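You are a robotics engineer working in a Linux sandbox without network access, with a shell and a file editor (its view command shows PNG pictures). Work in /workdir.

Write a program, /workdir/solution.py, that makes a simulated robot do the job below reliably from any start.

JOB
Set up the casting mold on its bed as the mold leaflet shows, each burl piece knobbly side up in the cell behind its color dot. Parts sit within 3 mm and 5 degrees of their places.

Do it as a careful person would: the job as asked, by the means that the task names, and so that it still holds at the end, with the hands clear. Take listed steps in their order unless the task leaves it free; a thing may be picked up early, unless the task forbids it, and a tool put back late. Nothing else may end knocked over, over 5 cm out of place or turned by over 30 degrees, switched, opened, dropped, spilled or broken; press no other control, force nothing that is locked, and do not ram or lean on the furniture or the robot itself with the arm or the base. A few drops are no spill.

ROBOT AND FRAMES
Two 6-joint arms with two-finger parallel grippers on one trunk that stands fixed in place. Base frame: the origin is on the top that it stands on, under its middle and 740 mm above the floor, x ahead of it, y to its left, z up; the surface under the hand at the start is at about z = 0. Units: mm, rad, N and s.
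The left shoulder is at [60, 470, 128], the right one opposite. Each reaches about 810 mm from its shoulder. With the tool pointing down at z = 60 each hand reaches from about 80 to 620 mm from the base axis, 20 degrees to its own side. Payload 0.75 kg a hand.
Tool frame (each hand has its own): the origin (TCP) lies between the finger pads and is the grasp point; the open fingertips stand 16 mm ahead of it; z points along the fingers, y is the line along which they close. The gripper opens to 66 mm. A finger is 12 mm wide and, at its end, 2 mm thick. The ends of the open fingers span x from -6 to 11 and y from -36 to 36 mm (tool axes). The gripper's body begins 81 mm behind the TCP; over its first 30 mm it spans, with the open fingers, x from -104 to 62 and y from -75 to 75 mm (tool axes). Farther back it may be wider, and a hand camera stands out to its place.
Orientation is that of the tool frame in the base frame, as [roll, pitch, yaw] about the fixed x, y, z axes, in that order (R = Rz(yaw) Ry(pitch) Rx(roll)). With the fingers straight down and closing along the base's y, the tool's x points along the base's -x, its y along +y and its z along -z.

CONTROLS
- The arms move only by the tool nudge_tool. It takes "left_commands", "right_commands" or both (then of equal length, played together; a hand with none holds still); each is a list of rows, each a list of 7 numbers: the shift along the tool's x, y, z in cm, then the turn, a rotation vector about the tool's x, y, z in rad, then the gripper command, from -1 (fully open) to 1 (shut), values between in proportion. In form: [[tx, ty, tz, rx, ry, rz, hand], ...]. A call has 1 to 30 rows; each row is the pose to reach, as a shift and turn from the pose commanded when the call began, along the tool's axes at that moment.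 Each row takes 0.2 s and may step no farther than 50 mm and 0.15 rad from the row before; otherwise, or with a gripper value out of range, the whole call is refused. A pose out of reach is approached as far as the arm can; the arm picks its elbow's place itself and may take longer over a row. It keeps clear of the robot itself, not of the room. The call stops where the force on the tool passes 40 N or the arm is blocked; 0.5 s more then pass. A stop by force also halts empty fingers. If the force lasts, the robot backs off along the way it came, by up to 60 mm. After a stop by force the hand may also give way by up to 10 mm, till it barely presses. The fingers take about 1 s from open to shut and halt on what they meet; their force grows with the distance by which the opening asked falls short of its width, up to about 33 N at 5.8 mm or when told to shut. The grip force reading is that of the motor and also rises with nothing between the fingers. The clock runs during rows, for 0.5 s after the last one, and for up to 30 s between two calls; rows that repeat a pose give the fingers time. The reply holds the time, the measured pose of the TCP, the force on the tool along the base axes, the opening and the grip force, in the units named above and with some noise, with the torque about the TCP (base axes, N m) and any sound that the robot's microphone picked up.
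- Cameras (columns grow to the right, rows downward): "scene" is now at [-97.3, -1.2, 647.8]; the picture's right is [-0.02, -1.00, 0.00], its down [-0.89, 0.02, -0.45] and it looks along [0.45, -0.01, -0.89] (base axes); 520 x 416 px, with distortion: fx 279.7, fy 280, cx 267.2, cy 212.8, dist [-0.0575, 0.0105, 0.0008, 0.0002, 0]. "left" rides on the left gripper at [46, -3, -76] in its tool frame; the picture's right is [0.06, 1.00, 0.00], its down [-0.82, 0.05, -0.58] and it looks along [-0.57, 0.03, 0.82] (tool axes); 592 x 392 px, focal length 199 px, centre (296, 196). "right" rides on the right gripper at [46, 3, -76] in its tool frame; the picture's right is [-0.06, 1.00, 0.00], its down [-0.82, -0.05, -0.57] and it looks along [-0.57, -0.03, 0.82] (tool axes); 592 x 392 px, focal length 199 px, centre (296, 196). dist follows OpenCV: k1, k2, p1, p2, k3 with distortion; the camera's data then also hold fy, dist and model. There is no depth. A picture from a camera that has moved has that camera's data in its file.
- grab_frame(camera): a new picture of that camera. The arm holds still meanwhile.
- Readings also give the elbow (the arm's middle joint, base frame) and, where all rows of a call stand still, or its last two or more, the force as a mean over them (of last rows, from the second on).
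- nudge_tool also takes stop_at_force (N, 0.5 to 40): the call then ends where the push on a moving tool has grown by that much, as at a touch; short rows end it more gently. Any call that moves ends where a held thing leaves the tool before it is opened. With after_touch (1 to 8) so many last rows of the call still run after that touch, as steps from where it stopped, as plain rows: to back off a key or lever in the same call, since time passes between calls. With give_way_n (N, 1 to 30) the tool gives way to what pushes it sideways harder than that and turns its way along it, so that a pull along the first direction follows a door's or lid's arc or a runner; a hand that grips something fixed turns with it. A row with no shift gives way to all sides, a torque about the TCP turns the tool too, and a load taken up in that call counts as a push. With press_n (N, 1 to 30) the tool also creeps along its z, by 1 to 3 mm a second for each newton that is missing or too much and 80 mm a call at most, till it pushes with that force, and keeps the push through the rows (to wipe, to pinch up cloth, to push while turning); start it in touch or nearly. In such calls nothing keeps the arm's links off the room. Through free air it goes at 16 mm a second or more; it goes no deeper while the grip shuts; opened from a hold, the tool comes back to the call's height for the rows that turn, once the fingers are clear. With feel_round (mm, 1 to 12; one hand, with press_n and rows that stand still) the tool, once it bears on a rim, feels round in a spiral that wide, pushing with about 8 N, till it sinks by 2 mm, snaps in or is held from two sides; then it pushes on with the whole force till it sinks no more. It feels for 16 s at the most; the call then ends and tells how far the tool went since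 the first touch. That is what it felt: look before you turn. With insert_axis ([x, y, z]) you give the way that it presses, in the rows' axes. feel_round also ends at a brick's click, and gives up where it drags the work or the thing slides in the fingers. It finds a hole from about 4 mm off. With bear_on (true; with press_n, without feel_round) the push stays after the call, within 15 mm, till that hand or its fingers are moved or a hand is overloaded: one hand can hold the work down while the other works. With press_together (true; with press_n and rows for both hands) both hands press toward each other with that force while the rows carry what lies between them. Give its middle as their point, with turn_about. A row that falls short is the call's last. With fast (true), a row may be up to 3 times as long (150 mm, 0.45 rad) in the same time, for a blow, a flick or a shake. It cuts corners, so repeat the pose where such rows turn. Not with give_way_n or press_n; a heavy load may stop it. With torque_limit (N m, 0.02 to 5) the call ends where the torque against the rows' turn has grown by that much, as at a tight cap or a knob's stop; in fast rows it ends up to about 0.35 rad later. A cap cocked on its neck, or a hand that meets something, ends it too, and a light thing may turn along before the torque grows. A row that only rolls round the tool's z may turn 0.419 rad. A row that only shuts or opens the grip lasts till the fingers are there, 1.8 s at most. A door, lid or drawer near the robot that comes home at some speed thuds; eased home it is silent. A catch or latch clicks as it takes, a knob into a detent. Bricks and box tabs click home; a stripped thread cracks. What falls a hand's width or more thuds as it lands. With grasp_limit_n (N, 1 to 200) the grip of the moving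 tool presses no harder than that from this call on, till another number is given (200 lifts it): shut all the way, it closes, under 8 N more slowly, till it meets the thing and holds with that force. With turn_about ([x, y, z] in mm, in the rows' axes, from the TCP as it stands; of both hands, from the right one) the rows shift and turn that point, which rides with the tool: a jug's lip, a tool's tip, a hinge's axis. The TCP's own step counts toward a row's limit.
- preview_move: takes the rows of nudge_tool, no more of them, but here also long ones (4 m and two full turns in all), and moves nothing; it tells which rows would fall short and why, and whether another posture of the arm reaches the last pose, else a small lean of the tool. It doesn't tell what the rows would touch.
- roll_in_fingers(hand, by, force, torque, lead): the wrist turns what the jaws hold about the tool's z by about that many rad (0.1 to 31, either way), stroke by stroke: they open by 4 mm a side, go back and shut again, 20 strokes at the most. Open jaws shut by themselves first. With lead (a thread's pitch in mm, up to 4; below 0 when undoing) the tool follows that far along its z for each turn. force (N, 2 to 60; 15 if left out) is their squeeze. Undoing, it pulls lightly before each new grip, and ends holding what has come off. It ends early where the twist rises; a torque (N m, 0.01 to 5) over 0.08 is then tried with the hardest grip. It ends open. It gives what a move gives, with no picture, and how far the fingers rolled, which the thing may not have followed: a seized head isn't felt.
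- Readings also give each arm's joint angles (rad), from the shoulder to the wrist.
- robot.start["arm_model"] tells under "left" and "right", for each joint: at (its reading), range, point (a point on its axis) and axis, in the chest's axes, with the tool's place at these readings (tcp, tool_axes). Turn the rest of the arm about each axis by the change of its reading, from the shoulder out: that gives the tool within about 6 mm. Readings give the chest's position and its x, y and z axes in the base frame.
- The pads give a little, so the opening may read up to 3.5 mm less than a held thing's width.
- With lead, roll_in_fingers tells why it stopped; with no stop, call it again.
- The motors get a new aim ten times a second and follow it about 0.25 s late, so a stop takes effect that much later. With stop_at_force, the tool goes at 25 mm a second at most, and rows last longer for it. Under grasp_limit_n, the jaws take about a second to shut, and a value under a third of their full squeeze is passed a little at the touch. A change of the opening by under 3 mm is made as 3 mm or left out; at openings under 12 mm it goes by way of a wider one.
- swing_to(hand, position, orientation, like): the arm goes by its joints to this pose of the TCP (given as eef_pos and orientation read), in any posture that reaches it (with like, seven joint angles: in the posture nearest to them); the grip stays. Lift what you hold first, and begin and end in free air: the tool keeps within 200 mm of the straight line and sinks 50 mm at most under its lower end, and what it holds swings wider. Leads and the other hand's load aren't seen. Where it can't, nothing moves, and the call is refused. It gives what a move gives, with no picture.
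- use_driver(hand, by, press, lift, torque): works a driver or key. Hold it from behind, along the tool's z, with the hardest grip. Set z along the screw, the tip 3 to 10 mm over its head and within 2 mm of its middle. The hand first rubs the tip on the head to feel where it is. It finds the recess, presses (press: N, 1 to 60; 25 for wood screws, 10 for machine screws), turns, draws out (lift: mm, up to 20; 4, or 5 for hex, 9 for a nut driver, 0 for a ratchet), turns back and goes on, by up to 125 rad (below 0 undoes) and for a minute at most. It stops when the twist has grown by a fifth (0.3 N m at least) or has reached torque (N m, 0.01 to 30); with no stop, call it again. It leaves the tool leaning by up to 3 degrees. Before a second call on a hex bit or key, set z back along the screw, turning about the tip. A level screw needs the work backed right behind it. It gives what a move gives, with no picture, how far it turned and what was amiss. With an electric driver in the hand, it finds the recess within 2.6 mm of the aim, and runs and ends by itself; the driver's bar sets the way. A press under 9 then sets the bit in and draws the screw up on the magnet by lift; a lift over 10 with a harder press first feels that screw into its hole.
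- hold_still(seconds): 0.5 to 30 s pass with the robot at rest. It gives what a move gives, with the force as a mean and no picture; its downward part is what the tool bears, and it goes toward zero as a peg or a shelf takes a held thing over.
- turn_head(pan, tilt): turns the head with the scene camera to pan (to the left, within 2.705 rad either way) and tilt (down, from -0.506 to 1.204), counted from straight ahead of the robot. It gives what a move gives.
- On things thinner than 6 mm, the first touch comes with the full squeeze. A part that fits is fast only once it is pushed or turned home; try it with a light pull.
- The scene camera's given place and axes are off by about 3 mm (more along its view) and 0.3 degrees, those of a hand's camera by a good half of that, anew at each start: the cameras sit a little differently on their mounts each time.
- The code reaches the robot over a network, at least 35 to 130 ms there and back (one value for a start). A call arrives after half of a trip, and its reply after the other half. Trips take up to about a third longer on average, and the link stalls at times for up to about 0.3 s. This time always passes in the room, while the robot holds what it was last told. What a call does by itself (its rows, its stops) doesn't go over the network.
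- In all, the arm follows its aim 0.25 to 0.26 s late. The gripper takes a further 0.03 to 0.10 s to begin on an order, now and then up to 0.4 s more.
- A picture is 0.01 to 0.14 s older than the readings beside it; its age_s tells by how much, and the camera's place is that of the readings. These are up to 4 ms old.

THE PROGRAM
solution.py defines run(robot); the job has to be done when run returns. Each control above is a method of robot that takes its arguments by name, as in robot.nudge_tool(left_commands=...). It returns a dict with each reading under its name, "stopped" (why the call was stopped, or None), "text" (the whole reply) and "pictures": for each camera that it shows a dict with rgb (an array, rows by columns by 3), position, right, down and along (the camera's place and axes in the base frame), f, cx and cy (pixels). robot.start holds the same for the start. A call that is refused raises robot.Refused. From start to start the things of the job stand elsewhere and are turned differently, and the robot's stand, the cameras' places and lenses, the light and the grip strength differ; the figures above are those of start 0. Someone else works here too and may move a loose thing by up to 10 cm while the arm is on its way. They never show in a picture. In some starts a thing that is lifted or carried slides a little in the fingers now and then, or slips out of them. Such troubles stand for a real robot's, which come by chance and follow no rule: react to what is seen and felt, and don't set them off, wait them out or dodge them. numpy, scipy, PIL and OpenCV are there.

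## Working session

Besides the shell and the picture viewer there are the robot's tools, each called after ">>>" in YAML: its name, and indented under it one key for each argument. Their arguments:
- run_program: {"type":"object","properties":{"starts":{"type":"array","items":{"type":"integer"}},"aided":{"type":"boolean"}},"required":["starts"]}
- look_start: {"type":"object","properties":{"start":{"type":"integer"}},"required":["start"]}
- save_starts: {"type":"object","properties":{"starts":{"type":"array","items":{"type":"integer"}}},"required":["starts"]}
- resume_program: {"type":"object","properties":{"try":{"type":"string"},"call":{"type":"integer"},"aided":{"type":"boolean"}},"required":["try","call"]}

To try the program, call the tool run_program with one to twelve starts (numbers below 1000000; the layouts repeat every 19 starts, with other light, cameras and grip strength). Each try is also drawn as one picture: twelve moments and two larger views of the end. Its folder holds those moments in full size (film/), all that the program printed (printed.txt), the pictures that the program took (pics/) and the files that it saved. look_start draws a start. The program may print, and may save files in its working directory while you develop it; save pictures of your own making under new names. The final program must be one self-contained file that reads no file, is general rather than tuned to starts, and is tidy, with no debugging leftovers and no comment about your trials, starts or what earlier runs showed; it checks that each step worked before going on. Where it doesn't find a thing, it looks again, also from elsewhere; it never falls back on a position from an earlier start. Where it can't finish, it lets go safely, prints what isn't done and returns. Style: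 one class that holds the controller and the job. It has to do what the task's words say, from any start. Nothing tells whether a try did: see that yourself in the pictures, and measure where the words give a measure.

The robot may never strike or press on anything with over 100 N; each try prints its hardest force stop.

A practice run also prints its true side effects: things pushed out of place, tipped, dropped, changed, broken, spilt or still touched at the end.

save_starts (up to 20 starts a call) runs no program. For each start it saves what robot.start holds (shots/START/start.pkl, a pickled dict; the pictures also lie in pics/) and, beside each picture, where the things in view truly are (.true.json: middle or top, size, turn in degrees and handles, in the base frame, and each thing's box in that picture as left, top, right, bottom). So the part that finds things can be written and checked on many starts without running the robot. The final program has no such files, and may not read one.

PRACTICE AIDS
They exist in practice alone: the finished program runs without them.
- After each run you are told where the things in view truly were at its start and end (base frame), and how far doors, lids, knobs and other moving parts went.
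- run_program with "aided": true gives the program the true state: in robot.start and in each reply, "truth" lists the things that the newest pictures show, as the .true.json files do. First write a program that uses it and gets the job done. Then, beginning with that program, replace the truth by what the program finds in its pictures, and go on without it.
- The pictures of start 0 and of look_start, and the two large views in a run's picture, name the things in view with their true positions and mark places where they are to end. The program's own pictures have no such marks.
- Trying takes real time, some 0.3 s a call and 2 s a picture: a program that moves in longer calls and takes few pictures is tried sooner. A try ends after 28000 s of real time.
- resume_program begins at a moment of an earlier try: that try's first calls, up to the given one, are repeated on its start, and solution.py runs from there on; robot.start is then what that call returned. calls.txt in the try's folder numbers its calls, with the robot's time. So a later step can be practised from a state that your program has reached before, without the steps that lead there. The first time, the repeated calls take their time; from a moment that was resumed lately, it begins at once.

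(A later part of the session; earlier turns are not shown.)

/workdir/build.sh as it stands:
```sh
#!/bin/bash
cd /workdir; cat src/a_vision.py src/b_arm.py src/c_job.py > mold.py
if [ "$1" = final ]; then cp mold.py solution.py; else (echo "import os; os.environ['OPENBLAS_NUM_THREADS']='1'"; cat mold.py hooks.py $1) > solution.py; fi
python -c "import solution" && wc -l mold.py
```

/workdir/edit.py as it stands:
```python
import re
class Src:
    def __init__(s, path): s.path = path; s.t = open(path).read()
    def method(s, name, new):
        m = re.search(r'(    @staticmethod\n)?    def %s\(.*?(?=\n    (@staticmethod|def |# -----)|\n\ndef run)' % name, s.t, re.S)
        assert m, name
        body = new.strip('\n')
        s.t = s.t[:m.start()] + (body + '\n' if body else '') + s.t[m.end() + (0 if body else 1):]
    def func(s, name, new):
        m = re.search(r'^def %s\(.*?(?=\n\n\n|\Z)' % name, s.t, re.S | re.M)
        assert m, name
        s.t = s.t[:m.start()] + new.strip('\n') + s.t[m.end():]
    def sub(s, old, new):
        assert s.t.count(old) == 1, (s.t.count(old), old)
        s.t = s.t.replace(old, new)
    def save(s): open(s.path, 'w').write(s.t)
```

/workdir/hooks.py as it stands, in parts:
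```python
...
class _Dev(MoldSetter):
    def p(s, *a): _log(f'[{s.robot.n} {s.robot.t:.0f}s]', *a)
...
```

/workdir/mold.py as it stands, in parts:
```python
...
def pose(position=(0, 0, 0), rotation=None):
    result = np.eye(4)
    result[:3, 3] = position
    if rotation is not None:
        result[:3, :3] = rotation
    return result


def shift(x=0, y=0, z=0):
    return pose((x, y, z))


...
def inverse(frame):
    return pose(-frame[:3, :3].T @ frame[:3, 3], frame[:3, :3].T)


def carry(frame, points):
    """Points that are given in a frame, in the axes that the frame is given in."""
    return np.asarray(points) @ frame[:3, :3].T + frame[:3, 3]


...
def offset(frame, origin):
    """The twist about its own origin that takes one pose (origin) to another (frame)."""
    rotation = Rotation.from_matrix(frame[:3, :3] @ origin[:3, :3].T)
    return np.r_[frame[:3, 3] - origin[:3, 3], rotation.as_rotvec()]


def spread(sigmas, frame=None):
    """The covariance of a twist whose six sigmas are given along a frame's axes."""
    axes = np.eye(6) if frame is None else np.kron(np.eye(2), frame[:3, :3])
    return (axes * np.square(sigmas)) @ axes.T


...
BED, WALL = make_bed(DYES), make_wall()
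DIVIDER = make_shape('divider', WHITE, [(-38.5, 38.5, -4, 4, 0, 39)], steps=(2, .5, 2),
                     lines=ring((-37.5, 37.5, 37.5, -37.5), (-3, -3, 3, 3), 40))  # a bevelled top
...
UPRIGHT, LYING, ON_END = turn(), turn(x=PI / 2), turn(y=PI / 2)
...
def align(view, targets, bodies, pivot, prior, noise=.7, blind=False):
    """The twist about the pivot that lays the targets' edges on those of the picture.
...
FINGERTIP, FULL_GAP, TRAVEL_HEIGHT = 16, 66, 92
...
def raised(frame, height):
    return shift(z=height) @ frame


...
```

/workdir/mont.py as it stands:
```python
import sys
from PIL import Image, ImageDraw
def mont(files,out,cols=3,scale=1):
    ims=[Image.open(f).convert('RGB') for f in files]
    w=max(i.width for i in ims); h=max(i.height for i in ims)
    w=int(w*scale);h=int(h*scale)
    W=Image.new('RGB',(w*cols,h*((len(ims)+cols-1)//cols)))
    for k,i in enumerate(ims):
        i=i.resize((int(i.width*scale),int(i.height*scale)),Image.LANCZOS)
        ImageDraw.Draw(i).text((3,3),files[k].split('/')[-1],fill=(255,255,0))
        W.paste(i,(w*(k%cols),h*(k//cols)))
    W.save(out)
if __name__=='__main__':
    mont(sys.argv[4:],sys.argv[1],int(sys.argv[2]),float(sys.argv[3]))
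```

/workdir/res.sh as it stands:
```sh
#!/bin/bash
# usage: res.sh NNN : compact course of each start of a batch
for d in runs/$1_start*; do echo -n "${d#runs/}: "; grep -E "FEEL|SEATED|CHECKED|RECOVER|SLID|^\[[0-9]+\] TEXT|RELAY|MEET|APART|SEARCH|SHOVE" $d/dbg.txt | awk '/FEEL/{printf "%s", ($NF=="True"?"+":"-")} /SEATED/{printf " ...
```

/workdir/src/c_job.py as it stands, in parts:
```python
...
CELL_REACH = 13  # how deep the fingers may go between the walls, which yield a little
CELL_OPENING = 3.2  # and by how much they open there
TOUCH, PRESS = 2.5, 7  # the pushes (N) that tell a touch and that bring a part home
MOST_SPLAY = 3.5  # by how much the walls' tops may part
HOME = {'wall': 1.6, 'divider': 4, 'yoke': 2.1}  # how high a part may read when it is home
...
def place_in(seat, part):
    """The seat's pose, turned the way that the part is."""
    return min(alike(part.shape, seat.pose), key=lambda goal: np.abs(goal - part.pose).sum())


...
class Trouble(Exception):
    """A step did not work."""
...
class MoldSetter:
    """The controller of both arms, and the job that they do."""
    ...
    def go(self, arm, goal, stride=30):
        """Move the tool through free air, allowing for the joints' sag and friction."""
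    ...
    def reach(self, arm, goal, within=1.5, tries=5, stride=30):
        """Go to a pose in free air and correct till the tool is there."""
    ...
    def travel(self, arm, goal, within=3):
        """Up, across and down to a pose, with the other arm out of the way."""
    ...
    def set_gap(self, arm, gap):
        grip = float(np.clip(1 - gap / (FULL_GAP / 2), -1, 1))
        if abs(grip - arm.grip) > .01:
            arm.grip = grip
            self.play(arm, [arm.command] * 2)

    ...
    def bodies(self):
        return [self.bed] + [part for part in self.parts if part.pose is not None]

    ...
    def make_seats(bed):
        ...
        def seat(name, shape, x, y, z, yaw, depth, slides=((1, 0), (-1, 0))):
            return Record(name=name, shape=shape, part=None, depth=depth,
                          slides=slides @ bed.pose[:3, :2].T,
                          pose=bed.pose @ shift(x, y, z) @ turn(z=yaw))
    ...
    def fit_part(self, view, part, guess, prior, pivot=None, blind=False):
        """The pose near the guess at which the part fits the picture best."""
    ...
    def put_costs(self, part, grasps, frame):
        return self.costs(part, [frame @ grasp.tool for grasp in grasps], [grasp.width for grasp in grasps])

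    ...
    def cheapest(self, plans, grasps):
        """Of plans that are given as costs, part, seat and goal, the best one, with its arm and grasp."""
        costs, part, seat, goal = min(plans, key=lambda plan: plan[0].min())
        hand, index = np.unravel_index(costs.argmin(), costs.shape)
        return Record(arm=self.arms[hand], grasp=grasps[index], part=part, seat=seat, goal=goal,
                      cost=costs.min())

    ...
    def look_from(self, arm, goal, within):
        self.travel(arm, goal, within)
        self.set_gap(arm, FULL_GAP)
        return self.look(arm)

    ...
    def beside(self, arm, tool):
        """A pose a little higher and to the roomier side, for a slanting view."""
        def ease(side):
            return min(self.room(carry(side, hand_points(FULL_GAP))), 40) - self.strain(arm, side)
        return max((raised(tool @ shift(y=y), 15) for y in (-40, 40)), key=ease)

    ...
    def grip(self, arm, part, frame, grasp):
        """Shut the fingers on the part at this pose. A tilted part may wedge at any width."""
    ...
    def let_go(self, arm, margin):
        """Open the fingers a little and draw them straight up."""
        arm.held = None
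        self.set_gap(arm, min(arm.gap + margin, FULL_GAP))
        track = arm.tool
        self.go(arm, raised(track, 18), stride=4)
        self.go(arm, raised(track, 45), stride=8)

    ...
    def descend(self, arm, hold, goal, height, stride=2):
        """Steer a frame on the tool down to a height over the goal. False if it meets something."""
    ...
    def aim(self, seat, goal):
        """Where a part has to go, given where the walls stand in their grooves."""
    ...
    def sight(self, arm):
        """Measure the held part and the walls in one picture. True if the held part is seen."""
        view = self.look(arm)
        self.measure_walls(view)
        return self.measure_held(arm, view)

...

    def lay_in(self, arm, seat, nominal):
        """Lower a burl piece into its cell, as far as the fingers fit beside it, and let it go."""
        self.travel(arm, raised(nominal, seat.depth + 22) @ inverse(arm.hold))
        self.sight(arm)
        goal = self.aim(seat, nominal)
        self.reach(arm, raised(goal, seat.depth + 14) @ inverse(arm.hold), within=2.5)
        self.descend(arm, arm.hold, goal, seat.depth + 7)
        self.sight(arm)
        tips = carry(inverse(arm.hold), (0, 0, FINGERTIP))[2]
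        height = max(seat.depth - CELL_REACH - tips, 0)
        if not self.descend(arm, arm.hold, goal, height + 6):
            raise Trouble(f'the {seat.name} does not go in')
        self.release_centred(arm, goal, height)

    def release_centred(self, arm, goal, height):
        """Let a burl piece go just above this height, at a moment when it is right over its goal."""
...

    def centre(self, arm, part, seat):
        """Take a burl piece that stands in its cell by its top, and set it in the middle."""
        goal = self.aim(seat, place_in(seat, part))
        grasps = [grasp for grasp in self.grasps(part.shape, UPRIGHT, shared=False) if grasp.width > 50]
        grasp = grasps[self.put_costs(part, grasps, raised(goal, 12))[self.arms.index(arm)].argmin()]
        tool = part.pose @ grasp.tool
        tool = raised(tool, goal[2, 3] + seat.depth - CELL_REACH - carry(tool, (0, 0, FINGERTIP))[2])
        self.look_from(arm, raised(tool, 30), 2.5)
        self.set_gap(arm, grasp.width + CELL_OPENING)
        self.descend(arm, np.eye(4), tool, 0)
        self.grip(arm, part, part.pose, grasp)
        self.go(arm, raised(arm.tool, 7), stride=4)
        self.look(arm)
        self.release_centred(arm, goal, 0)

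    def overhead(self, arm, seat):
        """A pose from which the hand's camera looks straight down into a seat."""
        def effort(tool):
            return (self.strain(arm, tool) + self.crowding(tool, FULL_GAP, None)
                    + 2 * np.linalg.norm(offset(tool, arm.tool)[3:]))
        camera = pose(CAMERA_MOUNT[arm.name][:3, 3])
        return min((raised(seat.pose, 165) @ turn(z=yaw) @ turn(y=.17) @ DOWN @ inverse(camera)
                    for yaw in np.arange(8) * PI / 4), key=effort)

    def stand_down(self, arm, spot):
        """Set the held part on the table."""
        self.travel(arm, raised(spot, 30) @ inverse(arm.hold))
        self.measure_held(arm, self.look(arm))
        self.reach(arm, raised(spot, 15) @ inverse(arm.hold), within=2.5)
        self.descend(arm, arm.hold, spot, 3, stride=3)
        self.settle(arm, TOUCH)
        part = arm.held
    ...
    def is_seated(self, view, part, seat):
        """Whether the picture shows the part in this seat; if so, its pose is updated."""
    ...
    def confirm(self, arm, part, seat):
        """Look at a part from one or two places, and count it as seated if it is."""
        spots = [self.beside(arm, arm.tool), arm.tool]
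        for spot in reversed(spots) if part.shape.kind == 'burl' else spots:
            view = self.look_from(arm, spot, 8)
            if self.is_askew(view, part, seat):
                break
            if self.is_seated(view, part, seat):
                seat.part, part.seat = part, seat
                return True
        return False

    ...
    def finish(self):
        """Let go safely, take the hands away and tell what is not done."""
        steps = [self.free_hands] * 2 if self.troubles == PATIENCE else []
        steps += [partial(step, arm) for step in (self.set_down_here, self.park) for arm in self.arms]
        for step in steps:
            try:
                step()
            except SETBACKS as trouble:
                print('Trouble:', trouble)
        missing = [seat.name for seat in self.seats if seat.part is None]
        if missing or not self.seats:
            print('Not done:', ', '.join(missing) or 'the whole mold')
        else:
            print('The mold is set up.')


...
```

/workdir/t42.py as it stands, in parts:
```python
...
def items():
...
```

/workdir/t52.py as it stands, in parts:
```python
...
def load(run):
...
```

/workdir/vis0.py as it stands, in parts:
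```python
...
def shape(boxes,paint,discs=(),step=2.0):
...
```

```bash
cd /workdir && cat > t54.py <<'EOF'
from t52 import *
import copy
C=[c for c in load(sys.argv[1]) if c['over'] and c['true'] is not None]
R=[]
for c in C:
    g=c['goal']; job=c['job']; v=c['view']; piv=g[:3,3]+(0,0,31)
    f=job.fit_part(v,c['part'],g,spread((2,2,.1,.002,.002,.04),g)); e=offset(f.pose,g)[:2]-c['true']
    B=job.bodies()+[Record(shape=c['part'].shape,pose=f.pose)]
    out=[]
    for tg in [[job.bed]]+[[p] for p in job.parts if p.shape is WALL and p.pose[2,3]>5]:
        a=align(v,tg,B,piv,spread((1.5,1.5,.3,.001,.001,.003)),noise=1); out.append('%s %d/%d'%(a.twist[:2],a.matched,a.expected))
    D=sorted([offset(p.pose,job.bed.pose)[1] for p in job.parts if p.shape is DIVIDER and p.pose[2,3]>10])
    W=[offset(p.pose,job.bed.pose)[1] for p in job.parts if p.shape is WALL]
    print(c['n'],c['dye'][:3],e,*out,np.array(W),np.array(D))
EOF
python t54.py 043_start22
```

```text
95 blu [-0.1 -0.6] [ 0.  -0.1] 139/153 [0.2 0.2] 96/106 [-0.3 -0.2] 74/77 [-0.4 -0.5] [-57.5 -19.5  18.6  56.2]
130 blu [ 0.2 -0.7] [0.1 0.1] 137/160 [0.4 0.2] 97/101 [-0.   0.1] 168/176 [-0.4 -0.5] [-57.5 -19.5  18.6  56.2]
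168 blu [-0.5 -0.1] [0.2 0.1] 138/160 [0.6 0.2] 96/99 [-0.   0.1] 164/172 [-0.4 -0.5] [-57.5 -19.5  18.6  56.2]
232 blu [0.2 0. ] [0.1 0.3] 138/167 [0.5 0.3] 94/99 [-0.   0.1] 158/166 [-0.4 -0.5] [-57.5 -19.5  18.6  56.2]
291 ora [ 0.9 -0.8] [-0.  -0.1] 171/198 [0.1 0.1] 196/206 [-0.1 -0.1] 93/97 [-0.4 -0.5] [-57.5 -19.5  18.6  56.2]
326 ora [0.7 0.8] [-0.1 -0.2] 177/203 [0.1 0.2] 198/208 [-0.1 -0.1] 94/98 [-0.4 -0.5] [-57.5 -19.5  18.6  56.2]
433 ora [ 0.3 -0. ] [-0.  -0.1] 172/191 [-0.1  0.1] 101/105 [0.2 0.3] 202/208 [-0.2 -0.2] [-19.2  19.3  56.4]
472 ora [-0.9  0.2] [-0.1 -0. ] 168/188 [-0.  0.] 101/104 [0.1 0.4] 201/209 [-0.7 -0.1] [-18.9  19.   56.5]
503 ora [-0.7  0. ] [-0.1 -0. ] 163/189 [-0.1  0. ] 99/102 [0.2 0.4] 201/209 [-0.7 -0.1] [-18.9  18.9  56.4]
565 ora [ 0.4 -0.1] [-0.  -0.1] 141/161 [0.  0.3] 137/151 [0.  0.5] 112/115 [-0.7 -0.1] [-18.9  18.9  56.4]
598 ora [-0.   0.3] [-0.  -0.1] 146/160 [0.1 0.4] 141/149 [-0.   0.4] 114/118 [-0.7 -0.1] [-18.9  18.9  56.4]
645 ora [ 0.6 -0.2] [ 0.  -0.1] 145/165 [0.1 0.4] 134/149 [-0.1  0.1] 107/111 [-0.7 -0.1] [-18.9  18.9  56.4]
1570 blu [-0.3 -1. ] [-0.2 -0.4] 135/159 [ 0.1 -0.4] 94/101 [ 0.  -0.3] 153/160 [-0.4 -0.9] [-57.4 -20.3  17.9  55.5]
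1617 blu [ 0. -1.] [ 0.1 -0.2] 130/159 [ 0.6 -0.3] 94/98 [-0.1 -0.1] 166/175 [-0.4 -0.9] [-57.4 -20.3  17.9  55.5]
1676 blu [-0.4 -0.5] [ 0.2 -0.3] 127/160 [ 0.7 -0.2] 96/103 [-0.1  0.2] 166/173 [-0.4 -0.9] [-57.4 -20.3  17.9  55.5]
1751 blu [ 0.2 -0.3] [ 0.2 -0.3] 126/158 [ 0.5 -0.6] 92/99 [-0.2  0.9] 166/176 [-0.4 -0.9] [-57.4 -20.3  17.9  55.5]
1802 ora [-0.9 -1.4] [-0.  -0.4] 160/178 [0.1 0.4] 84/88 [-0.2  0.5] 142/154 [-0.5 -0.8] [-57.4 -20.3  17.9  55.5]
1841 ora [-0.4 -2.2] [-0.  -0.8] 149/171 [0.3 0.1] 92/94 [-0.1  0.2] 126/134 [-0.5 -0.8] [-57.4 -20.3  17.9  55.5]
1876 ora [-0.1 -1.5] [-0.  -0.8] 144/165 [0.2 0.1] 87/90 [-0.1  0.2] 154/163 [-0.5 -0.8] [-57.4 -20.3  17.9  55.5]
1932 ora [-0.3 -0.8] [ 0.  -0.7] 142/172 [0.3 0.1] 86/89 [-0.1  0.2] 153/165 [-0.5 -0.8] [-57.4 -20.3  17.9  55.5]
1988 pur [-0.2 -0.8] [-0.2 -0.7] 129/142 [0.  0.2] 99/105 [0.  0.3] 79/86 [-0.7 -0.8] [-57.4 -20.3  17.9  55.5]
2084 pur [ 0.7 -0.2] [-0.2 -0.4] 189/198 [ 0.  -0.1] 149/155 [ 0.1 -0.3] 82/85 [-0.7 -0.8] [-57.4 -20.3  17.9  55.5]
2158 pur [-0.  -1.1] [-0.2 -0.5] 183/196 [-0.1  0.1] 148/153 [ 0.1 -0.2] 84/87 [-0.7 -0.8] [-57.4 -20.3  17.9  55.5]
2205 pur [0.2 0.2] [-0.2 -0.1] 188/196 [-0.2 -0.3] 160/166 [ 0.1 -0.1] 83/85 [-0.7 -0.8] [-57.4 -20.3  17.9  55.5]
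```

```bash
cd /workdir && cat > e61.py <<'EOF'
from edit import Src
s = Src('src/c_job.py')
s.method('lay_in', '''
    def lay_in(self, arm, seat, nominal):
        """Lower a burl piece into its cell as far as the fingers fit beside it, and let it sink."""
        self.travel(arm, raised(nominal, seat.depth + 22) @ inverse(arm.hold))
        self.sight(arm)
        goal = self.aim(seat, nominal)
        self.reach(arm, raised(goal, seat.depth + 14) @ inverse(arm.hold), within=2.5)
        self.descend(arm, arm.hold, goal, seat.depth + 7)
        self.sight(arm)
        tips = carry(inverse(arm.hold), (0, 0, FINGERTIP))[2]
        self.hover_at(arm, goal, max(seat.depth - CELL_REACH - tips, 0))
        if offset(arm.held.pose, goal)[2] > seat.depth - 15:
            raise Trouble(f'the {seat.name} does not go in')
        self.let_go(arm, CELL_OPENING)
''')
s.method('release_centred', '''
    def hover_at(self, arm, goal, height):
        """Lower the held part to about this height, stopping where it is right over its goal."""
        for spare in (2.4, 1.2, 0):
            self.descend(arm, arm.hold, goal, height + spare, stride=1.8)
            if np.hypot(*offset(arm.held.pose, goal)[:2]) < .7:
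                return
''')
s.method('centre', '''
    def centre(self, arm, part, seat):
        """Measure a burl piece in its cell from above, and set it anew till it is in the middle."""
        for tries_left in reversed(range(5)):
            view = self.look_from(arm, self.overhead(arm, seat), 8)
            bed = align(view, [self.bed], self.bodies(), seat.pose[:3, 3], spread((1, 1, .01, *[1e-4] * 3)))
            goal = pose(bed.twist[:3]) @ place_in(seat, part)
            part.pose = self.fit_part(view, part, goal, spread((2, 2, .1, .002, .002, .04))).pose
            along, across, *_, yaw = offset(inverse(goal) @ part.pose, np.eye(4))
            seat.miss = np.hypot(along, across)
            if seat.miss < CENTRED and abs(yaw) < .06 or abs(along) > 4 or not tries_left:
                return
            arm = self.reset_burl(part, seat, goal @ shift(.7 * along, across), goal)

    def reset_burl(self, part, seat, between, goal):
        """Lower the fingers between a burl piece and the walls, and move it by its top. Gives the arm."""
        grasps = self.grasps(part.shape, UPRIGHT, shared=False)
        costs = self.put_costs(part, grasps, raised(goal, 12)) + [grasp.cost for grasp in grasps]
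        plan = self.cheapest([(costs, part, seat, goal)], grasps)
        arm, tool = plan.arm, between @ plan.grasp.tool
        tool = raised(tool, goal[2, 3] + seat.depth - CELL_REACH - carry(tool, (0, 0, FINGERTIP))[2])
        self.look_from(arm, raised(tool, 30), 2.5)
        self.set_gap(arm, plan.grasp.width + CELL_OPENING)
        self.descend(arm, np.eye(4), tool, 0)
        if offset(arm.tool, tool)[2] < 2:
            self.grip(arm, part, part.pose, plan.grasp)
            self.go(arm, raised(arm.tool, 8), stride=4)
            self.hover_at(arm, goal, 0)
        self.let_go(arm, CELL_OPENING * bool(arm.held))
        return arm
''')
s.sub('''        spots = [self.beside(arm, arm.tool), arm.tool]
        for spot in reversed(spots) if part.shape.kind == 'burl' else spots:''', '''        burl, spots = part.shape.kind == 'burl', [self.beside(arm, arm.tool), arm.tool]
        for spot in reversed(spots) if burl else spots:''')
s.sub('''            if self.is_seated(view, part, seat):
                seat.part, part.seat = part, seat''', '''            if self.is_seated(view, part, seat):
                if burl:
                    self.centre(arm, part, seat)
                seat.part, part.seat = part, seat''')
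s.sub("CELL_OPENING = 3.2  # and by how much they open there\n", "CELL_OPENING = 3.2  # and by how much they open there\nCENTRED, TOLERANCE = 1.7, 3  # how near to its place a burl piece is set, and has to be\n")
s.sub("part=None, depth=depth,", "part=None, miss=0, depth=depth,")
s.sub("missing = [seat.name for seat in self.seats if seat.part is None]", "missing = [seat.name for seat in self.seats if seat.part is None or seat.miss > TOLERANCE]")
s.save()
EOF
python e61.py
cat >> hooks.py <<'EOF'
def _true_off(s, seat):
    t = [t for t in s.robot.truth or [] if t['name'] == seat.name]
    if not t: return ''
    y = {'b': 38, 'o': 0, 'p': -38}[seat.name[0]]; c = t[0]['centre']
    return 'true %d %d %d' % ((c[0] - 10 + 25) % 50 - 25, (c[1] - y + 25) % 50 - 25, (t[0]['yaw'] + 180) % 180 - 90)
_centre, _reset = MoldSetter.centre, MoldSetter.reset_burl
def _dev_centre(s, arm, part, seat):
    _centre(s, arm, part, seat); s.p('CENTRED', seat.name[:3], '%.1f' % seat.miss, (offset(part.pose, place_in(seat, part)) * _DEG)[[0, 1, 5]].round(1), _true_off(s, seat))
def _dev_reset(s, part, seat, between, goal):
    s.p('RESET', seat.name[:3], '%.1f' % seat.miss, (offset(part.pose, goal) * _DEG)[[0, 1, 5]].round(1), _true_off(s, seat)); s.ref = goal; return _reset(s, part, seat, between, goal)
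_Dev.centre, _Dev.reset_burl = _dev_centre, _dev_reset
EOF
sed -i 's|/SHOVE /{printf "shove "}|/SHOVE /{printf "shove "} /RESET/{printf "reset "}|; s/|SEARCH|SHOVE"/|SEARCH|SHOVE|RESET"/' res.sh
cat > x_cap.py <<'EOF'
# test harness: ends the run at a cap on the calls
_CAP = 1700
class _Cap(BaseException): pass
_work = _Dev.work
def _capped_step(s, due, _inner=_Dev.next_step):
    if s.robot.n > _CAP: raise _Cap
    _inner(s, due)
_Dev.next_step = _capped_step
def _capped_run(s, _inner=_Dev.run):
    try: _inner(s)
    except _Cap: s.p('CAP'); s.finish()
_Dev.run = _capped_run
EOF
./build.sh x_cap.py
```

```text
1856 mold.py
```

>>> run_program:
  starts: [1,4,7,11]
  aided: true

```text
start 1: the program ran to its end; ended at 1453 s after 904 calls; force stops 0; side effects: none; picture: runs/044_start1/film.png
truly, at the start (base frame, mm): slotted side wall middle [228.0, 264.0, 23.0], turned -44.0 degrees; red clamp yoke middle [539.0, 343.0, 20.0], turned 159.0 degrees; slotted side wall middle [360.0, 315.0, 23.0], turned 93.0 degrees; red clamp yoke middle [384.0, 149.0, 20.0], turned -156.0 degrees; white mold divider middle [117.0, -165.0, 25.0], turned -58.0 degrees; white mold divider middle [140.0, -203.0, 25.0], turned -58.0 degrees; white mold divider middle [164.0, -240.0, 25.0], turned -58.0 degrees; white mold divider middle [187.0, -277.0, 25.0], turned -58.0 degrees; blue burl piece middle [295.0, -294.0, 17.0], turned 34.0 degrees; orange burl piece middle [378.0, -269.0, 17.0], turned 174.0 degrees; purple burl piece middle [344.0, -177.0, 17.0], turned -148.0 degrees; divider holder middle [152.0, -221.0, 8.0], turned -58.0 degrees; mold leaflet middle [583.0, -40.0, 133.0], turned -87.0 degrees; white oil strainer middle [303.0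, 490.0, 21.0], turned -90.0 degrees
truly, at the end (base frame, mm): slotted side wall middle [351.0, 1.0, 31.0], turned 90.0 degrees; red clamp yoke middle [310.0, -72.0, 47.0], turned 90.0 degrees; slotted side wall middle [269.0, 1.0, 31.0], turned -90.0 degrees; red clamp yoke middle [311.0, 74.0, 47.0], turned -90.0 degrees; white mold divider middle [310.0, -56.0, 34.0], turned -90.0 degrees; white mold divider middle [310.0, -18.0, 34.0], turned 90.0 degrees; white mold divider middle [310.0, 20.0, 34.0], turned 89.0 degrees; white mold divider middle [310.0, 58.0, 34.0], turned 90.0 degrees; blue burl piece middle [310.0, 37.0, 31.0], turned 89.0 degrees; orange burl piece middle [310.0, -1.0, 31.0], turned 91.0 degrees; purple burl piece middle [309.0, -38.0, 31.0], turned 89.0 degrees; white oil strainer middle [303.0, 490.0, 21.0], turned -90.0 degrees; small steel washer middle [245.0, 555.0, 21.0], turned -90.0 degrees; red exhaust valve middle [303.0, 535.0, 17.0], turned -90.0 degrees; short green vane middle [303.0, 580.0, 20.0], turned 0.0 degrees; small steel washer middle [245.0, 615.0, 21.0], turned -90.0 degrees
The mold is set up.
cpu 43 calls 904

start 4: the program ran to its end; ended at 1367 s after 867 calls; force stops 0; side effects: none; picture: runs/044_start4/film.png
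truly, at the start (base frame, mm): slotted side wall middle [258.0, 218.0, 23.0], turned -79.0 degrees; red clamp yoke middle [487.0, 367.0, 20.0], turned -46.0 degrees; slotted side wall middle [139.0, 72.0, 23.0], turned -109.0 degrees; red clamp yoke middle [384.0, 81.0, 20.0], turned 159.0 degrees; white mold divider middle [102.0, -56.0, 25.0], turned -87.0 degrees; white mold divider middle [105.0, -100.0, 25.0], turned -87.0 degrees; white mold divider middle [107.0, -144.0, 25.0], turned -87.0 degrees; white mold divider middle [110.0, -188.0, 25.0], turned -87.0 degrees; blue burl piece middle [402.0, -266.0, 17.0], turned -88.0 degrees; orange burl piece middle [210.0, -369.0, 17.0], turned 146.0 degrees; purple burl piece middle [360.0, -114.0, 17.0], turned 143.0 degrees; mold leaflet middle [523.0, 65.0, 133.0], turned -90.0 degrees; divider holder middle [106.0, -122.0, 8.0], turned -87.0 degrees
truly, at the end (base frame, mm): slotted side wall middle [219.0, 0.0, 31.0], turned -90.0 degrees; red clamp yoke middle [260.0, 73.0, 47.0], turned 90.0 degrees; slotted side wall middle [301.0, 1.0, 31.0], turned 90.0 degrees; red clamp yoke middle [260.0, -73.0, 47.0], turned 91.0 degrees; white mold divider middle [260.0, 20.0, 34.0], turned 91.0 degrees; white mold divider middle [260.0, 57.0, 34.0], turned 90.0 degrees; white mold divider middle [260.0, -18.0, 34.0], turned -90.0 degrees; white mold divider middle [261.0, -56.0, 34.0], turned 91.0 degrees; blue burl piece middle [260.0, 38.0, 31.0], turned 89.0 degrees; orange burl piece middle [259.0, 1.0, 31.0], turned 89.0 degrees; purple burl piece middle [259.0, -39.0, 31.0], turned 89.0 degrees; white oil strainer middle [253.0, 490.0, 21.0], turned -90.0 degrees; red exhaust valve middle [253.0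, 535.0, 17.0], turned -90.0 degrees; small steel washer middle [195.0, 555.0, 21.0], turned -90.0 degrees; short green vane middle [253.0, 580.0, 20.0], turned 0.0 degrees; pump parts board middle [225.0, 595.0, 12.0], turned -90.0 degrees
The mold is set up.
cpu 39 calls 867

start 7: the program ran to its end; ended at 1442 s after 900 calls; force stops 0; side effects: none; picture: runs/044_start7/film.png
truly, at the start (base frame, mm): slotted side wall middle [195.0, -41.0, 23.0], turned 81.0 degrees; red clamp yoke middle [447.0, 259.0, 20.0], turned -104.0 degrees; slotted side wall middle [159.0, 201.0, 23.0], turned 126.0 degrees; red clamp yoke middle [426.0, 129.0, 20.0], turned 148.0 degrees; white mold divider middle [280.0, -262.0, 25.0], turned -118.0 degrees; white mold divider middle [259.0, -301.0, 25.0], turned -118.0 degrees; white mold divider middle [239.0, -340.0, 25.0], turned -118.0 degrees; white mold divider middle [218.0, -379.0, 25.0], turned -118.0 degrees; blue burl piece middle [435.0, -265.0, 17.0], turned 99.0 degrees; orange burl piece middle [457.0, -333.0, 17.0], turned 102.0 degrees; purple burl piece middle [428.0, -209.0, 17.0], turned -65.0 degrees; flat middle plate middle [414.0, 475.0, 15.0], turned -90.0 degrees; plate rest middle [410.0, 475.0, 6.0], turned -90.0 degrees; white oil strainer middle [303.0, 440.0, 21.0], turned -90.0 degrees; red exhaust valve middle [303.0, 485.0, 17.0], turned -90.0 degrees; short green vane middle [303.0, 530.0, 20.0], turned 0.0 degrees
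truly, at the end (base frame, mm): slotted side wall middle [269.0, -49.0, 31.0], turned -90.0 degrees; red clamp yoke middle [310.0, 24.0, 47.0], turned -90.0 degrees; slotted side wall middle [351.0, -49.0, 31.0], turned 90.0 degrees; red clamp yoke middle [310.0, -122.0, 47.0], turned 90.0 degrees; white mold divider middle [310.0, -69.0, 34.0], turned -90.0 degrees; white mold divider middle [310.0, -107.0, 34.0], turned 90.0 degrees; white mold divider middle [310.0, -31.0, 34.0], turned 90.0 degrees; white mold divider middle [310.0, 7.0, 34.0], turned 90.0 degrees; blue burl piece middle [311.0, -13.0, 31.0], turned 91.0 degrees; orange burl piece middle [310.0, -49.0, 31.0], turned 89.0 degrees; purple burl piece middle [310.0, -89.0, 31.0], turned -92.0 degrees; small steel washer middle [245.0, 505.0, 21.0], turned -90.0 degrees; small steel washer middle [245.0, 565.0, 21.0], turned -90.0 degrees; red exhaust valve middle [303.0, 485.0, 17.0], turned -90.0 degrees; short green vane middle [303.0, 530.0, 20.0], turned 0.0 degrees; white oil strainer middle [303.0, 440.0, 21.0], turned -90.0 degrees
The mold is set up.
cpu 43 calls 900

start 11: the program ran to its end; ended at 1600 s after 1003 calls; force stops 0; side effects: none; picture: runs/044_start11/film.png
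truly, at the start (base frame, mm): slotted side wall middle [401.0, 259.0, 23.0], turned 36.0 degrees; red clamp yoke middle [376.0, -17.0, 20.0], turned 168.0 degrees; slotted side wall middle [153.0, 67.0, 23.0], turned -158.0 degrees; red clamp yoke middle [247.0, 175.0, 20.0], turned 92.0 degrees; white mold divider middle [132.0, -213.0, 25.0], turned -79.0 degrees; white mold divider middle [140.0, -256.0, 25.0], turned -79.0 degrees; white mold divider middle [149.0, -299.0, 25.0], turned -79.0 degrees; white mold divider middle [157.0, -342.0, 25.0], turned -79.0 degrees; blue burl piece middle [240.0, -320.0, 17.0], turned -92.0 degrees; orange burl piece middle [262.0, -418.0, 17.0], turned 144.0 degrees; purple burl piece middle [326.0, -249.0, 17.0], turned -77.0 degrees; flat middle plate middle [364.0, 425.0, 15.0], turned -90.0 degrees; plate rest middle [360.0, 425.0, 6.0], turned -90.0 degrees; black end cover middle [364.0, 575.0, 11.0], turned -87.0 degrees; short green vane middle [253.0, 480.0, 20.0], turned 0.0 degrees; red exhaust valve middle [253.0, 435.0, 17.0], turned -90.0 degrees
truly, at the end (base frame, mm): slotted side wall middle [219.0, -101.0, 31.0], turned -90.0 degrees; red clamp yoke middle [259.0, -174.0, 47.0], turned 90.0 degrees; slotted side wall middle [301.0, -100.0, 31.0], turned 90.0 degrees; red clamp yoke middle [260.0, -27.0, 47.0], turned -90.0 degrees; white mold divider middle [259.0, -81.0, 34.0], turned 90.0 degrees; white mold divider middle [260.0, -157.0, 34.0], turned -90.0 degrees; white mold divider middle [259.0, -43.0, 34.0], turned 90.0 degrees; white mold divider middle [259.0, -119.0, 34.0], turned -90.0 degrees; blue burl piece middle [259.0, -62.0, 31.0], turned 93.0 degrees; orange burl piece middle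 [260.0, -100.0, 31.0], turned 90.0 degrees; purple burl piece middle [260.0, -137.0, 31.0], turned -91.0 degrees; short green vane middle [253.0, 480.0, 20.0], turned 0.0 degrees; short green vane middle [253.0, 520.0, 20.0], turned 0.0 degrees; small steel washer middle [195.0, 515.0, 21.0], turned -90.0 degrees; tall brown vane middle [253.0, 560.0, 25.0], turned 0.0 degrees; small steel washer middle [195.0, 455.0, 21.0], turned -90.0 degrees
Trouble: the right yoke is not in its seat
The mold is set up.
cpu 44 calls 1003
```

```bash
cd /workdir; cp -r src keep/src_044; ./res.sh 044; grep -hE "RESET|CENTRED" runs/044*/dbg.txt | cut -c1-120
```

```text
044_start1: +nw +fw +d4 +d3 ~+d2 +d1 bb ob pb ~+ly down +ry 
044_start11: +nw +fw +d2 +d4 +d1 +d3 bb ob reset pb +ly +ry! ry! R[851] ??down +ry 
044_start4: +nw +fw +d4 +d3 +d2 +d1 bb ob reset pb +ly +ry! ry 
044_start7: +nw +fw +d4 +d3 +d2 +d1 bb ob pb +ly down +ry 
[575 926s] CENTRED blu 1.1 [-0.5 -0.9 -0.8] true 0 -1 -1
[633 1012s] CENTRED ora 0.7 [0.4 0.4 0.8] true 0 -1 1
[687 1091s] CENTRED pur 0.6 [-0.6  0.1 -0.2] true -1 0 -1
[541 854s] CENTRED blu 0.8 [-0.4 -0.4  2.9] true -1 0 4
[599 942s] RESET ora 1.9 [ 0.6 -1.8  0.1] true 1 -1 1
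[638 1002s] CENTRED ora 0.5 [0.1 0.5 0. ] true 0 0 0
[696 1082s] CENTRED pur 0.9 [-0.4  0.6 -0.2] true 0 1 -1
[550 868s] CENTRED blu 0.3 [-0.  -0.5 -0.2] true 0 0 -1
[611 957s] RESET ora 2.8 [ 1.8  2.1 -0.6] true 1 2 -1
[647 1013s] CENTRED ora 0.7 [-0.2 -1.3 -0.1] true -1 1 -1
[704 1094s] CENTRED pur 0.8 [-0.3 -1.1 -1.1] true -1 -1 -1
[583 929s] CENTRED blu 1.5 [ 1.  -1.1  0.3] true 1 -1 1
[647 1023s] CENTRED ora 1.1 [ 0.7  0.7 -0.6] true 0 1 -1
[702 1100s] CENTRED pur 1.3 [-0.1 -1.3 -1.7] true 0 -1 -3
```

```bash
cd /workdir && f=runs/044_start11/dbg.txt; n=$(grep -n "RECOVER" $f | head -1 | cut -d: -f1); sed -n "$((n-22)),$((n+22))p" $f | cut -c1-170
```

```text
[829 1304s]     creep -0.6 -1.0 1.5 -0.0 0.0 0.1 -> -0.4 -5.8 6.2 -10.0 -0.4 -0.1 load 3.9
[830 1307s]     creep -0.3 -1.0 1.3 -0.0 0.0 0.1 -> 0.3 -3.3 5.3 -9.3 -0.4 -0.2 load -0.7
[831 1309s]     creep 0.0 0.0 -1.0 0.0 0.0 0.0 -> 0.3 -3.3 4.9 -9.3 -0.4 -0.2 load -0.4
[832 1310s]     creep 0.0 0.0 -1.0 0.0 0.0 0.0 -> 0.3 -3.4 4.2 -9.4 -0.3 -0.2 load 0.2
[833 1312s]     creep 0.0 0.0 -1.0 0.0 0.0 0.0 -> 0.3 -3.6 3.9 -9.5 -0.3 -0.3 load -0.1
[834 1314s]     creep 0.0 0.0 -1.0 0.0 0.0 0.0 -> 0.5 -3.6 3.7 -9.5 -0.3 -0.3 load -0.2
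[835 1315s]     creep 0.0 0.0 -1.0 0.0 0.0 0.0 -> 0.2 -3.8 3.2 -9.5 -0.2 -0.2 load 1.9
[836 1317s]     creep 0.0 0.0 -1.0 0.0 0.0 0.0 -> -0.2 -4.0 3.0 -9.6 -0.1 -0.3 load 4.9
[837 1318s]     creep 0.0 0.0 0.0 0.0 0.0 0.0 -> -0.1 -4.0 2.9 -9.6 -0.1 -0.2 load 4.9
[837 1318s]   TAP 10 calls -0.5 -5.9 6.6 -9.7 -0.3 -0.1 => -0.1 -4.0 2.9 -9.6 -0.1 -0.2
[838 1320s]     creep 0.0 -0.3 -0.7 -2.6 0.0 0.0 -> 0.7 -2.8 2.7 -7.5 -0.2 -0.3 load 1.6
[839 1322s]     creep 0.4 0.0 -1.8 -3.2 0.0 0.2 -> 0.8 -1.9 1.7 -4.3 -0.3 -0.2 load 5.4
[840 1324s]     creep 0.5 -0.3 -0.5 -3.0 0.0 0.1 -> 0.7 -0.5 1.3 -1.6 -0.4 -0.0 load 4.1
[841 1326s]     creep 0.4 0.0 -1.0 -1.1 0.0 0.0 -> 0.9 -0.1 1.1 -0.5 -0.4 -0.1 load 6.0
[841 1326s] FEEL right yoke (0, 0) True
[841 1326s]    descend (2,) {'stride': 3}
[848 1334s]   cal right True 409/563 [-0.24 -0.13 -0.13  0.05  0.04  0.01]
[848 1334s]   ASKEW right yoke False ['0.16', '0.24', '0.16']
[848 1334s] SEATED right yoke False ['44/201', '99/187']  [ 1.18  0.05  1.06 -0.54 -0.37  0.23]
[851 1336s]   cal right True 354/520 [-0.01 -0.18 -0.12 -0.02  0.12 -0.  ]
[851 1336s]   ASKEW right yoke False ['0.19', '0.19', '0.16']
[851 1336s] SEATED right yoke False ['35/179', '57/179']  [ 1.18  0.05  1.06 -0.54 -0.37  0.23]
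[851 1336s] RECOVER the right yoke is not in its seat 
[856 1349s] survey [261.65 -99.93] [('yoke', ([261, -173, 47], 1))]
[859 1354s]   cal left True 553/733 [ 0.01 -0.53 -0.65  0.08 -0.   -0.02]
[859 1354s] CHECKED near wall True ['110/123', '115/129']  [ 0.1  -0.02 -0.03  0.07  0.07 -0.1 ]
[859 1354s] CHECKED far wall True ['56/63', '59/63']  [-0.18  0.57 -0.03 -0.09  0.02  0.17]
[859 1354s] CHECKED divider 1 True ['45/54', '48/53']  [-0.    0.56 -0.01 -0.05  0.    0.03]
[859 1354s] CHECKED divider 2 True ['18/26', '20/26']  [ 0.   -0.21 -0.01  0.   -0.    0.12]
[859 1354s] CHECKED divider 3 True ['28/41', '61/70']  [ 0.    0.21 -0.01 -0.03 -0.   -0.  ]
[859 1354s] CHECKED divider 4 False ['54/69', '62/66']  [-0.   -0.41 -0.01 -0.39  0.01  0.26]
[859 1354s] CHECKED blue burl piece False ['12/21', '16/20'] 0.89 [-0.41 -0.36  0.02  0.    0.    2.87]
[859 1354s] CHECKED orange burl piece True ['17/21', '44/46'] 0.90 [  4.18  -1.15   1.72   0.61 -12.06   1.  ]
[859 1354s] CHECKED purple burl piece True ['18/25', '25/31'] 0.94 [  5.02  -0.57   2.07   1.32 -10.25   2.95]
[859 1354s] CHECKED left yoke True ['93/122', '153/204']  [ 0.03 -0.19 -0.12  0.02 -0.12 -0.09]
[863 1363s]   cal right True 552/659 [-0.1  -0.33 -0.06  0.12  0.02  0.01]
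[863 1363s] CHECKED divider 4 True ['43/47', '44/47']  [-0.    0.37 -0.01 -0.02  0.   -0.13]
[863 1363s] CHECKED blue burl piece True ['16/22', '26/30'] 0.76 [ 0.67  0.56  0.64 -0.03 -3.01  1.85]
[863 1363s] plan yoke [ 261. -173.] right FALLEN cost 18 lean 0 w 13.6 0.1s
[866 1366s]   cal right True 644/787 [ 0.27 -0.69  0.1   0.12 -0.03 -0.05]
[866 1366s]   ident yoke True 18 ['179/198', '68/85', '108/199'] [ 0.03  9.32  3.15 20.72 -0.19 -0.41] z 30.6 up [  0.1  -20.78  53.4 ]
[866 1366s] plan yoke [ 261. -164.] right FALLEN cost 11 lean 0 w 13.6 0.1s
[869 1374s]   cal right True 560/641 [ 0.05 -0.92  0.04  0.09 -0.04 -0.13]
[869 1374s]   ident yoke True 18 ['158/192', '127/166', '70/99'] [-0.6  -0.27 -0.26  0.03 -0.1   0.35] z 30.4 up [  0.14 -20.8   53.39]
[871 1377s]    descend (0,) {'stride': 4}
```

```bash
cd /workdir && cat > t55.py <<'EOF'
import pickle,sys,numpy as np
st,log=pickle.load(open(f'runs/{sys.argv[1]}/log.pkl','rb'))
a,b,word=int(sys.argv[2]),int(sys.argv[3]),sys.argv[4]
for n in range(a,b+1):
    name,kw,r=log[n-1]
    h='left' if 'left_commands' in kw else 'right'
    T=[(t['centre'],t.get('tilt'),t.get('yaw')) for t in r.get('truth') or [] if word in t['name']]
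    print(n,name[:5],*( [np.array(r[h+'_eef_pos']),np.degrees(r[h+'_orientation']).round(1),r[h+'_finger_gap'],r[h+'_wrist_force']] if name=='nudge_tool' else []),T)
EOF
python t55.py 044_start11 836 848 yoke; grep -E "plan yoke" runs/044_start11/dbg.txt | head -8; python mont.py tmp/v.png 2 .6 $(ls runs/044_start11/dbg/08[0-2]*_right.jpg | tail -1) runs/044_start11/dbg/0848_right.jpg
```

```text
836 nudge [ 278.7 -176.3   70.3] [-169.6   22.8   -0.6] 13.0 [2.2, 1.3, 7.2] [([261.0, -173.0, 49.0], 10, -90.0), ([260.0, -27.0, 47.0], 0, -90.0)]
837 nudge [ 278.6 -176.3   70.2] [-169.6   22.8   -0.5] 13.0 [2.3, 0.6, 7.2] [([261.0, -173.0, 49.0], 10, -90.0), ([260.0, -27.0, 47.0], 0, -90.0)]
838 nudge [ 277.7 -176.1   70. ] [-171.9   23.    -1.4] 13.0 [-5.2, -4.1, 3.9] [([260.0, -173.0, 49.0], 7, -90.0), ([260.0, -27.0, 47.0], 0, -90.0)]
839 nudge [ 277.3 -174.9   69. ] [-175.4   23.1   -2.5] 13.0 [-4.5, -5.0, 7.7] [([260.0, -173.0, 48.0], 4, -90.0), ([260.0, -27.0, 47.0], 0, -90.0)]
840 nudge [ 277.2 -174.5   68.6] [-178.3   23.1   -3.4] 13.0 [-4.7, -3.6, 6.4] [([260.0, -174.0, 47.0], 1, -90.0), ([260.0, -27.0, 47.0], 0, -90.0)]
841 nudge [ 276.9 -174.2   68.3] [-179.5   23.    -3.9] 13.0 [-5.7, -5.0, 8.3] [([260.0, -174.0, 47.0], 0, -90.0), ([260.0, -27.0, 47.0], 0, -90.0)]
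842 nudge [ 277.2 -176.4   64.4] [179.5  23.   -3.9] 19.8 [-2.9, -3.0, 1.4] [([260.0, -173.0, 47.0], 0, -90.0), ([260.0, -26.0, 47.0], 0, -90.0)]
843 nudge [ 275.2 -176.9   80. ] [179.4  23.6  -4.1] 19.8 [-0.2, 0.1, -5.5] [([259.0, -171.0, 50.0], 21, -90.0), ([260.0, -27.0, 47.0], 0, -90.0)]
844 nudge [ 277.1 -178.4  108.4] [179.4  23.1  -3.8] 19.8 [0.1, 0.4, -5.4] [([259.0, -171.0, 50.0], 21, -90.0), ([260.0, -27.0, 47.0], 0, -90.0)]
845 nudge [ 279.4 -216.5  126. ] [179.7  22.5  -3.4] 19.8 [7.4, 5.7, -1.1] [([259.0, -171.0, 50.0], 21, -90.0), ([260.0, -27.0, 47.0], 0, -90.0)]
846 nudge [ 276.7 -218.2  124.4] [179.6  23.   -3.5] 19.8 [7.6, 6.6, 0.6] [([259.0, -171.0, 50.0], 21, -90.0), ([260.0, -27.0, 47.0], 0, -90.0)]
847 nudge [ 276.7 -218.6  124.2] [179.8  23.   -3.7] 66.0 [5.0, 4.4, -1.0] [([259.0, -171.0, 50.0], 21, -90.0), ([260.0, -27.0, 47.0], 0, -90.0)]
848 grab_ [([259.0, -171.0, 50.0], 21, -90.0), ([260.0, -27.0, 47.0], 0, -90.0)]
[696 1082s] plan yoke [249. 177.] left left yoke cost 20 lean 20 w 13.6 0.4s
[701 1096s] plan yoke [247. 175.] left left yoke cost 20 lean 20 w 13.6 0.4s
[775 1217s] plan yoke [379. -17.] right right yoke cost 23 lean 30 w 13.6 0.2s
[779 1226s] plan yoke [378. -17.] right right yoke cost 23 lean 20 w 13.6 0.2s
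[863 1363s] plan yoke [ 261. -173.] right FALLEN cost 18 lean 0 w 13.6 0.1s
[866 1366s] plan yoke [ 261. -164.] right FALLEN cost 11 lean 0 w 13.6 0.1s
[916 1450s] plan yoke [156.  13.] right right yoke cost 16 lean 10 w 13.6 0.2s
[920 1457s] plan yoke [156.  13.] right right yoke cost 16 lean 10 w 13.6 0.2s
```

View /workdir/tmp/v.png

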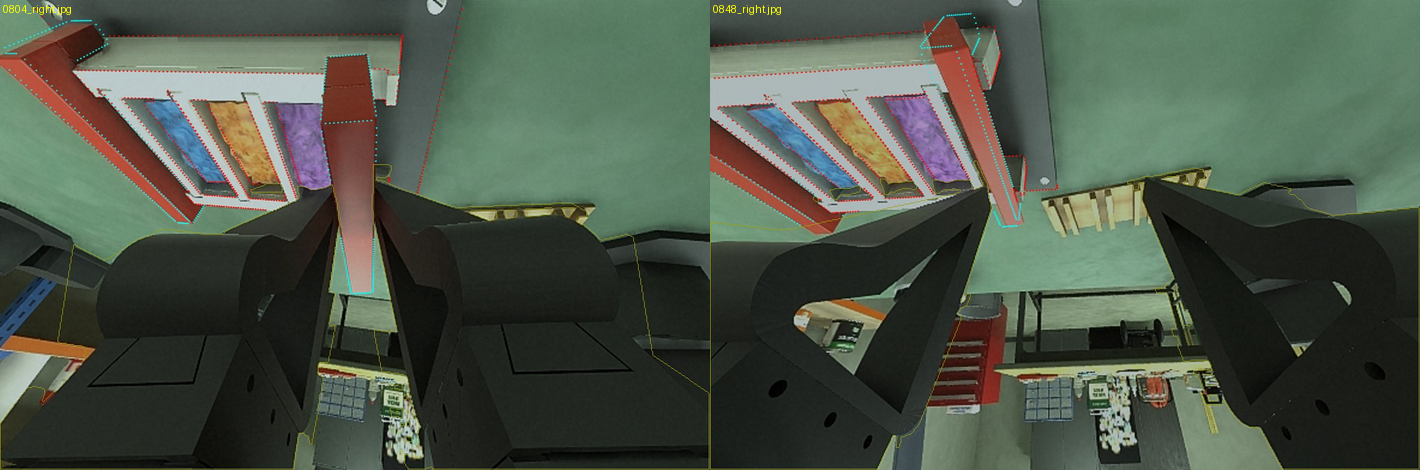

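```bash
cd /workdir && cat > t56.py <<'EOF'
"""spring of the tool when the fingers open on a seated part, and its way in the first lift"""
import pickle,sys,glob,numpy as np
from scipy.spatial.transform import Rotation as Ro
np.set_printoptions(precision=1,suppress=True,linewidth=200)
S={}
for pat in sys.argv[1:]:
  for f in sorted(glob.glob(f'runs/{pat}*/log.pkl')):
    st,log=pickle.load(open(f,'rb'))
    for h in ('left','right'):
        R=[r for n,k,r in log if h+'_commands' in k]
        for i in range(1,len(R)-3):
            a,b=R[i-1],R[i]; g0,g1=a[h+'_finger_gap'],b[h+'_finger_gap']
            kind={11:'wall',7:'divider',13:'yoke',57:'burl'}.get(round(g0))
            if kind and 2<g1-g0<16 and a[h+'_gripper_force']>10 and a[h+'_eef_pos'][2]>40:
                y=Ro.from_euler('xyz',a[h+'_orientation']).as_matrix()[:,1]; p=lambda r:np.array(r[h+'_eef_pos'])-a[h+'_eef_pos']
                c=next(r for r in R[i+1:] if p(r)[2]>6)
                S.setdefault(kind,[]).append((p(b)@y,p(b)[2],p(c)@y,p(c)[2]))
for k,v in S.items():
    v=np.array(v); print(k,len(v),'open: side rms %.1f max %.1f, z mean %.1f min %.1f | lift: side rms %.1f max %.1f z %.0f'%(np.sqrt((v[:,0]**2).mean()),np.abs(v[:,0]).max(),v[:,1].mean(),v[:,1].min(),np.sqrt((v[:,2]**2).mean()),np.abs(v[:,2]).max(),v[:,3].mean()))
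print(np.array(S['yoke']).T)
EOF
python t56.py 024 044; ./res.sh 024
```

```text
wall 17 open: side rms 2.3 max 4.1, z mean -1.9 min -6.3 | lift: side rms 1.9 max 3.4 z 12
divider 41 open: side rms 0.9 max 2.4, z mean -2.3 min -6.5 | lift: side rms 2.0 max 4.4 z 11
burl 50 open: side rms 0.7 max 2.0, z mean -0.5 min -3.4 | lift: side rms 1.3 max 3.2 z 15
yoke 21 open: side rms 1.2 max 2.2, z mean -3.3 min -6.8 | lift: side rms 1.6 max 3.5 z 13
[[ 1.1 -1.6 -0.6 -0.9  0.7 -1.4  0.6  0.   0.1  0.8  2.2  0.7 -1.3  0.7  2.2 -1.5 -1.6 -1.4  2.1 -0.3  0. ]
 [-5.2 -4.6 -3.9 -5.8 -4.6 -5.5  0.1  0.2  0.  -4.  -4.5 -4.1 -6.2  0.1 -3.9 -4.1 -6.8  0.1 -5.  -0.8  0. ]
 [ 0.5 -0.2 -1.8 -1.1  0.3 -3.   0.2  0.2  1.5  0.4  1.2  1.3 -1.2  1.1  2.7 -1.8 -1.1 -3.5  2.7 -1.  -0.5]
 [ 9.9  7.7  9.9 40.3  9.5  9.  15.3 10.5 16.5  9.5 10.6 12.4  6.8 16.1 11.7 11.4  8.6 14.6  7.2 12.8 12.9]]
024_start19: +nw +fw +d4 +d3 ++d2 down +d1 down bb ob pb +ly +ry 
024_start22: +nw +fw +d4 +d3 +d2 down +d1 down bb ob pb +ly +ry 
024_start25: ~+nw +fw +d4 +d3 +d2 +d1 bb TR[596] meet down ~ob pb +ly +ry 
024_start28: +nw +fw +d4 +d1 +d3 +d2 down bb ob pb +ly +ry 
024_start32: +nw +fw +d4 +++++++d3 +d2 down +d1 down bb ob pb +ly R[1361] 
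024_start33: TR[61] meet down +nw +fw ~+d3 +d4 ~+d2 +d1 bb ~ob pb +ly ~+ry 
```

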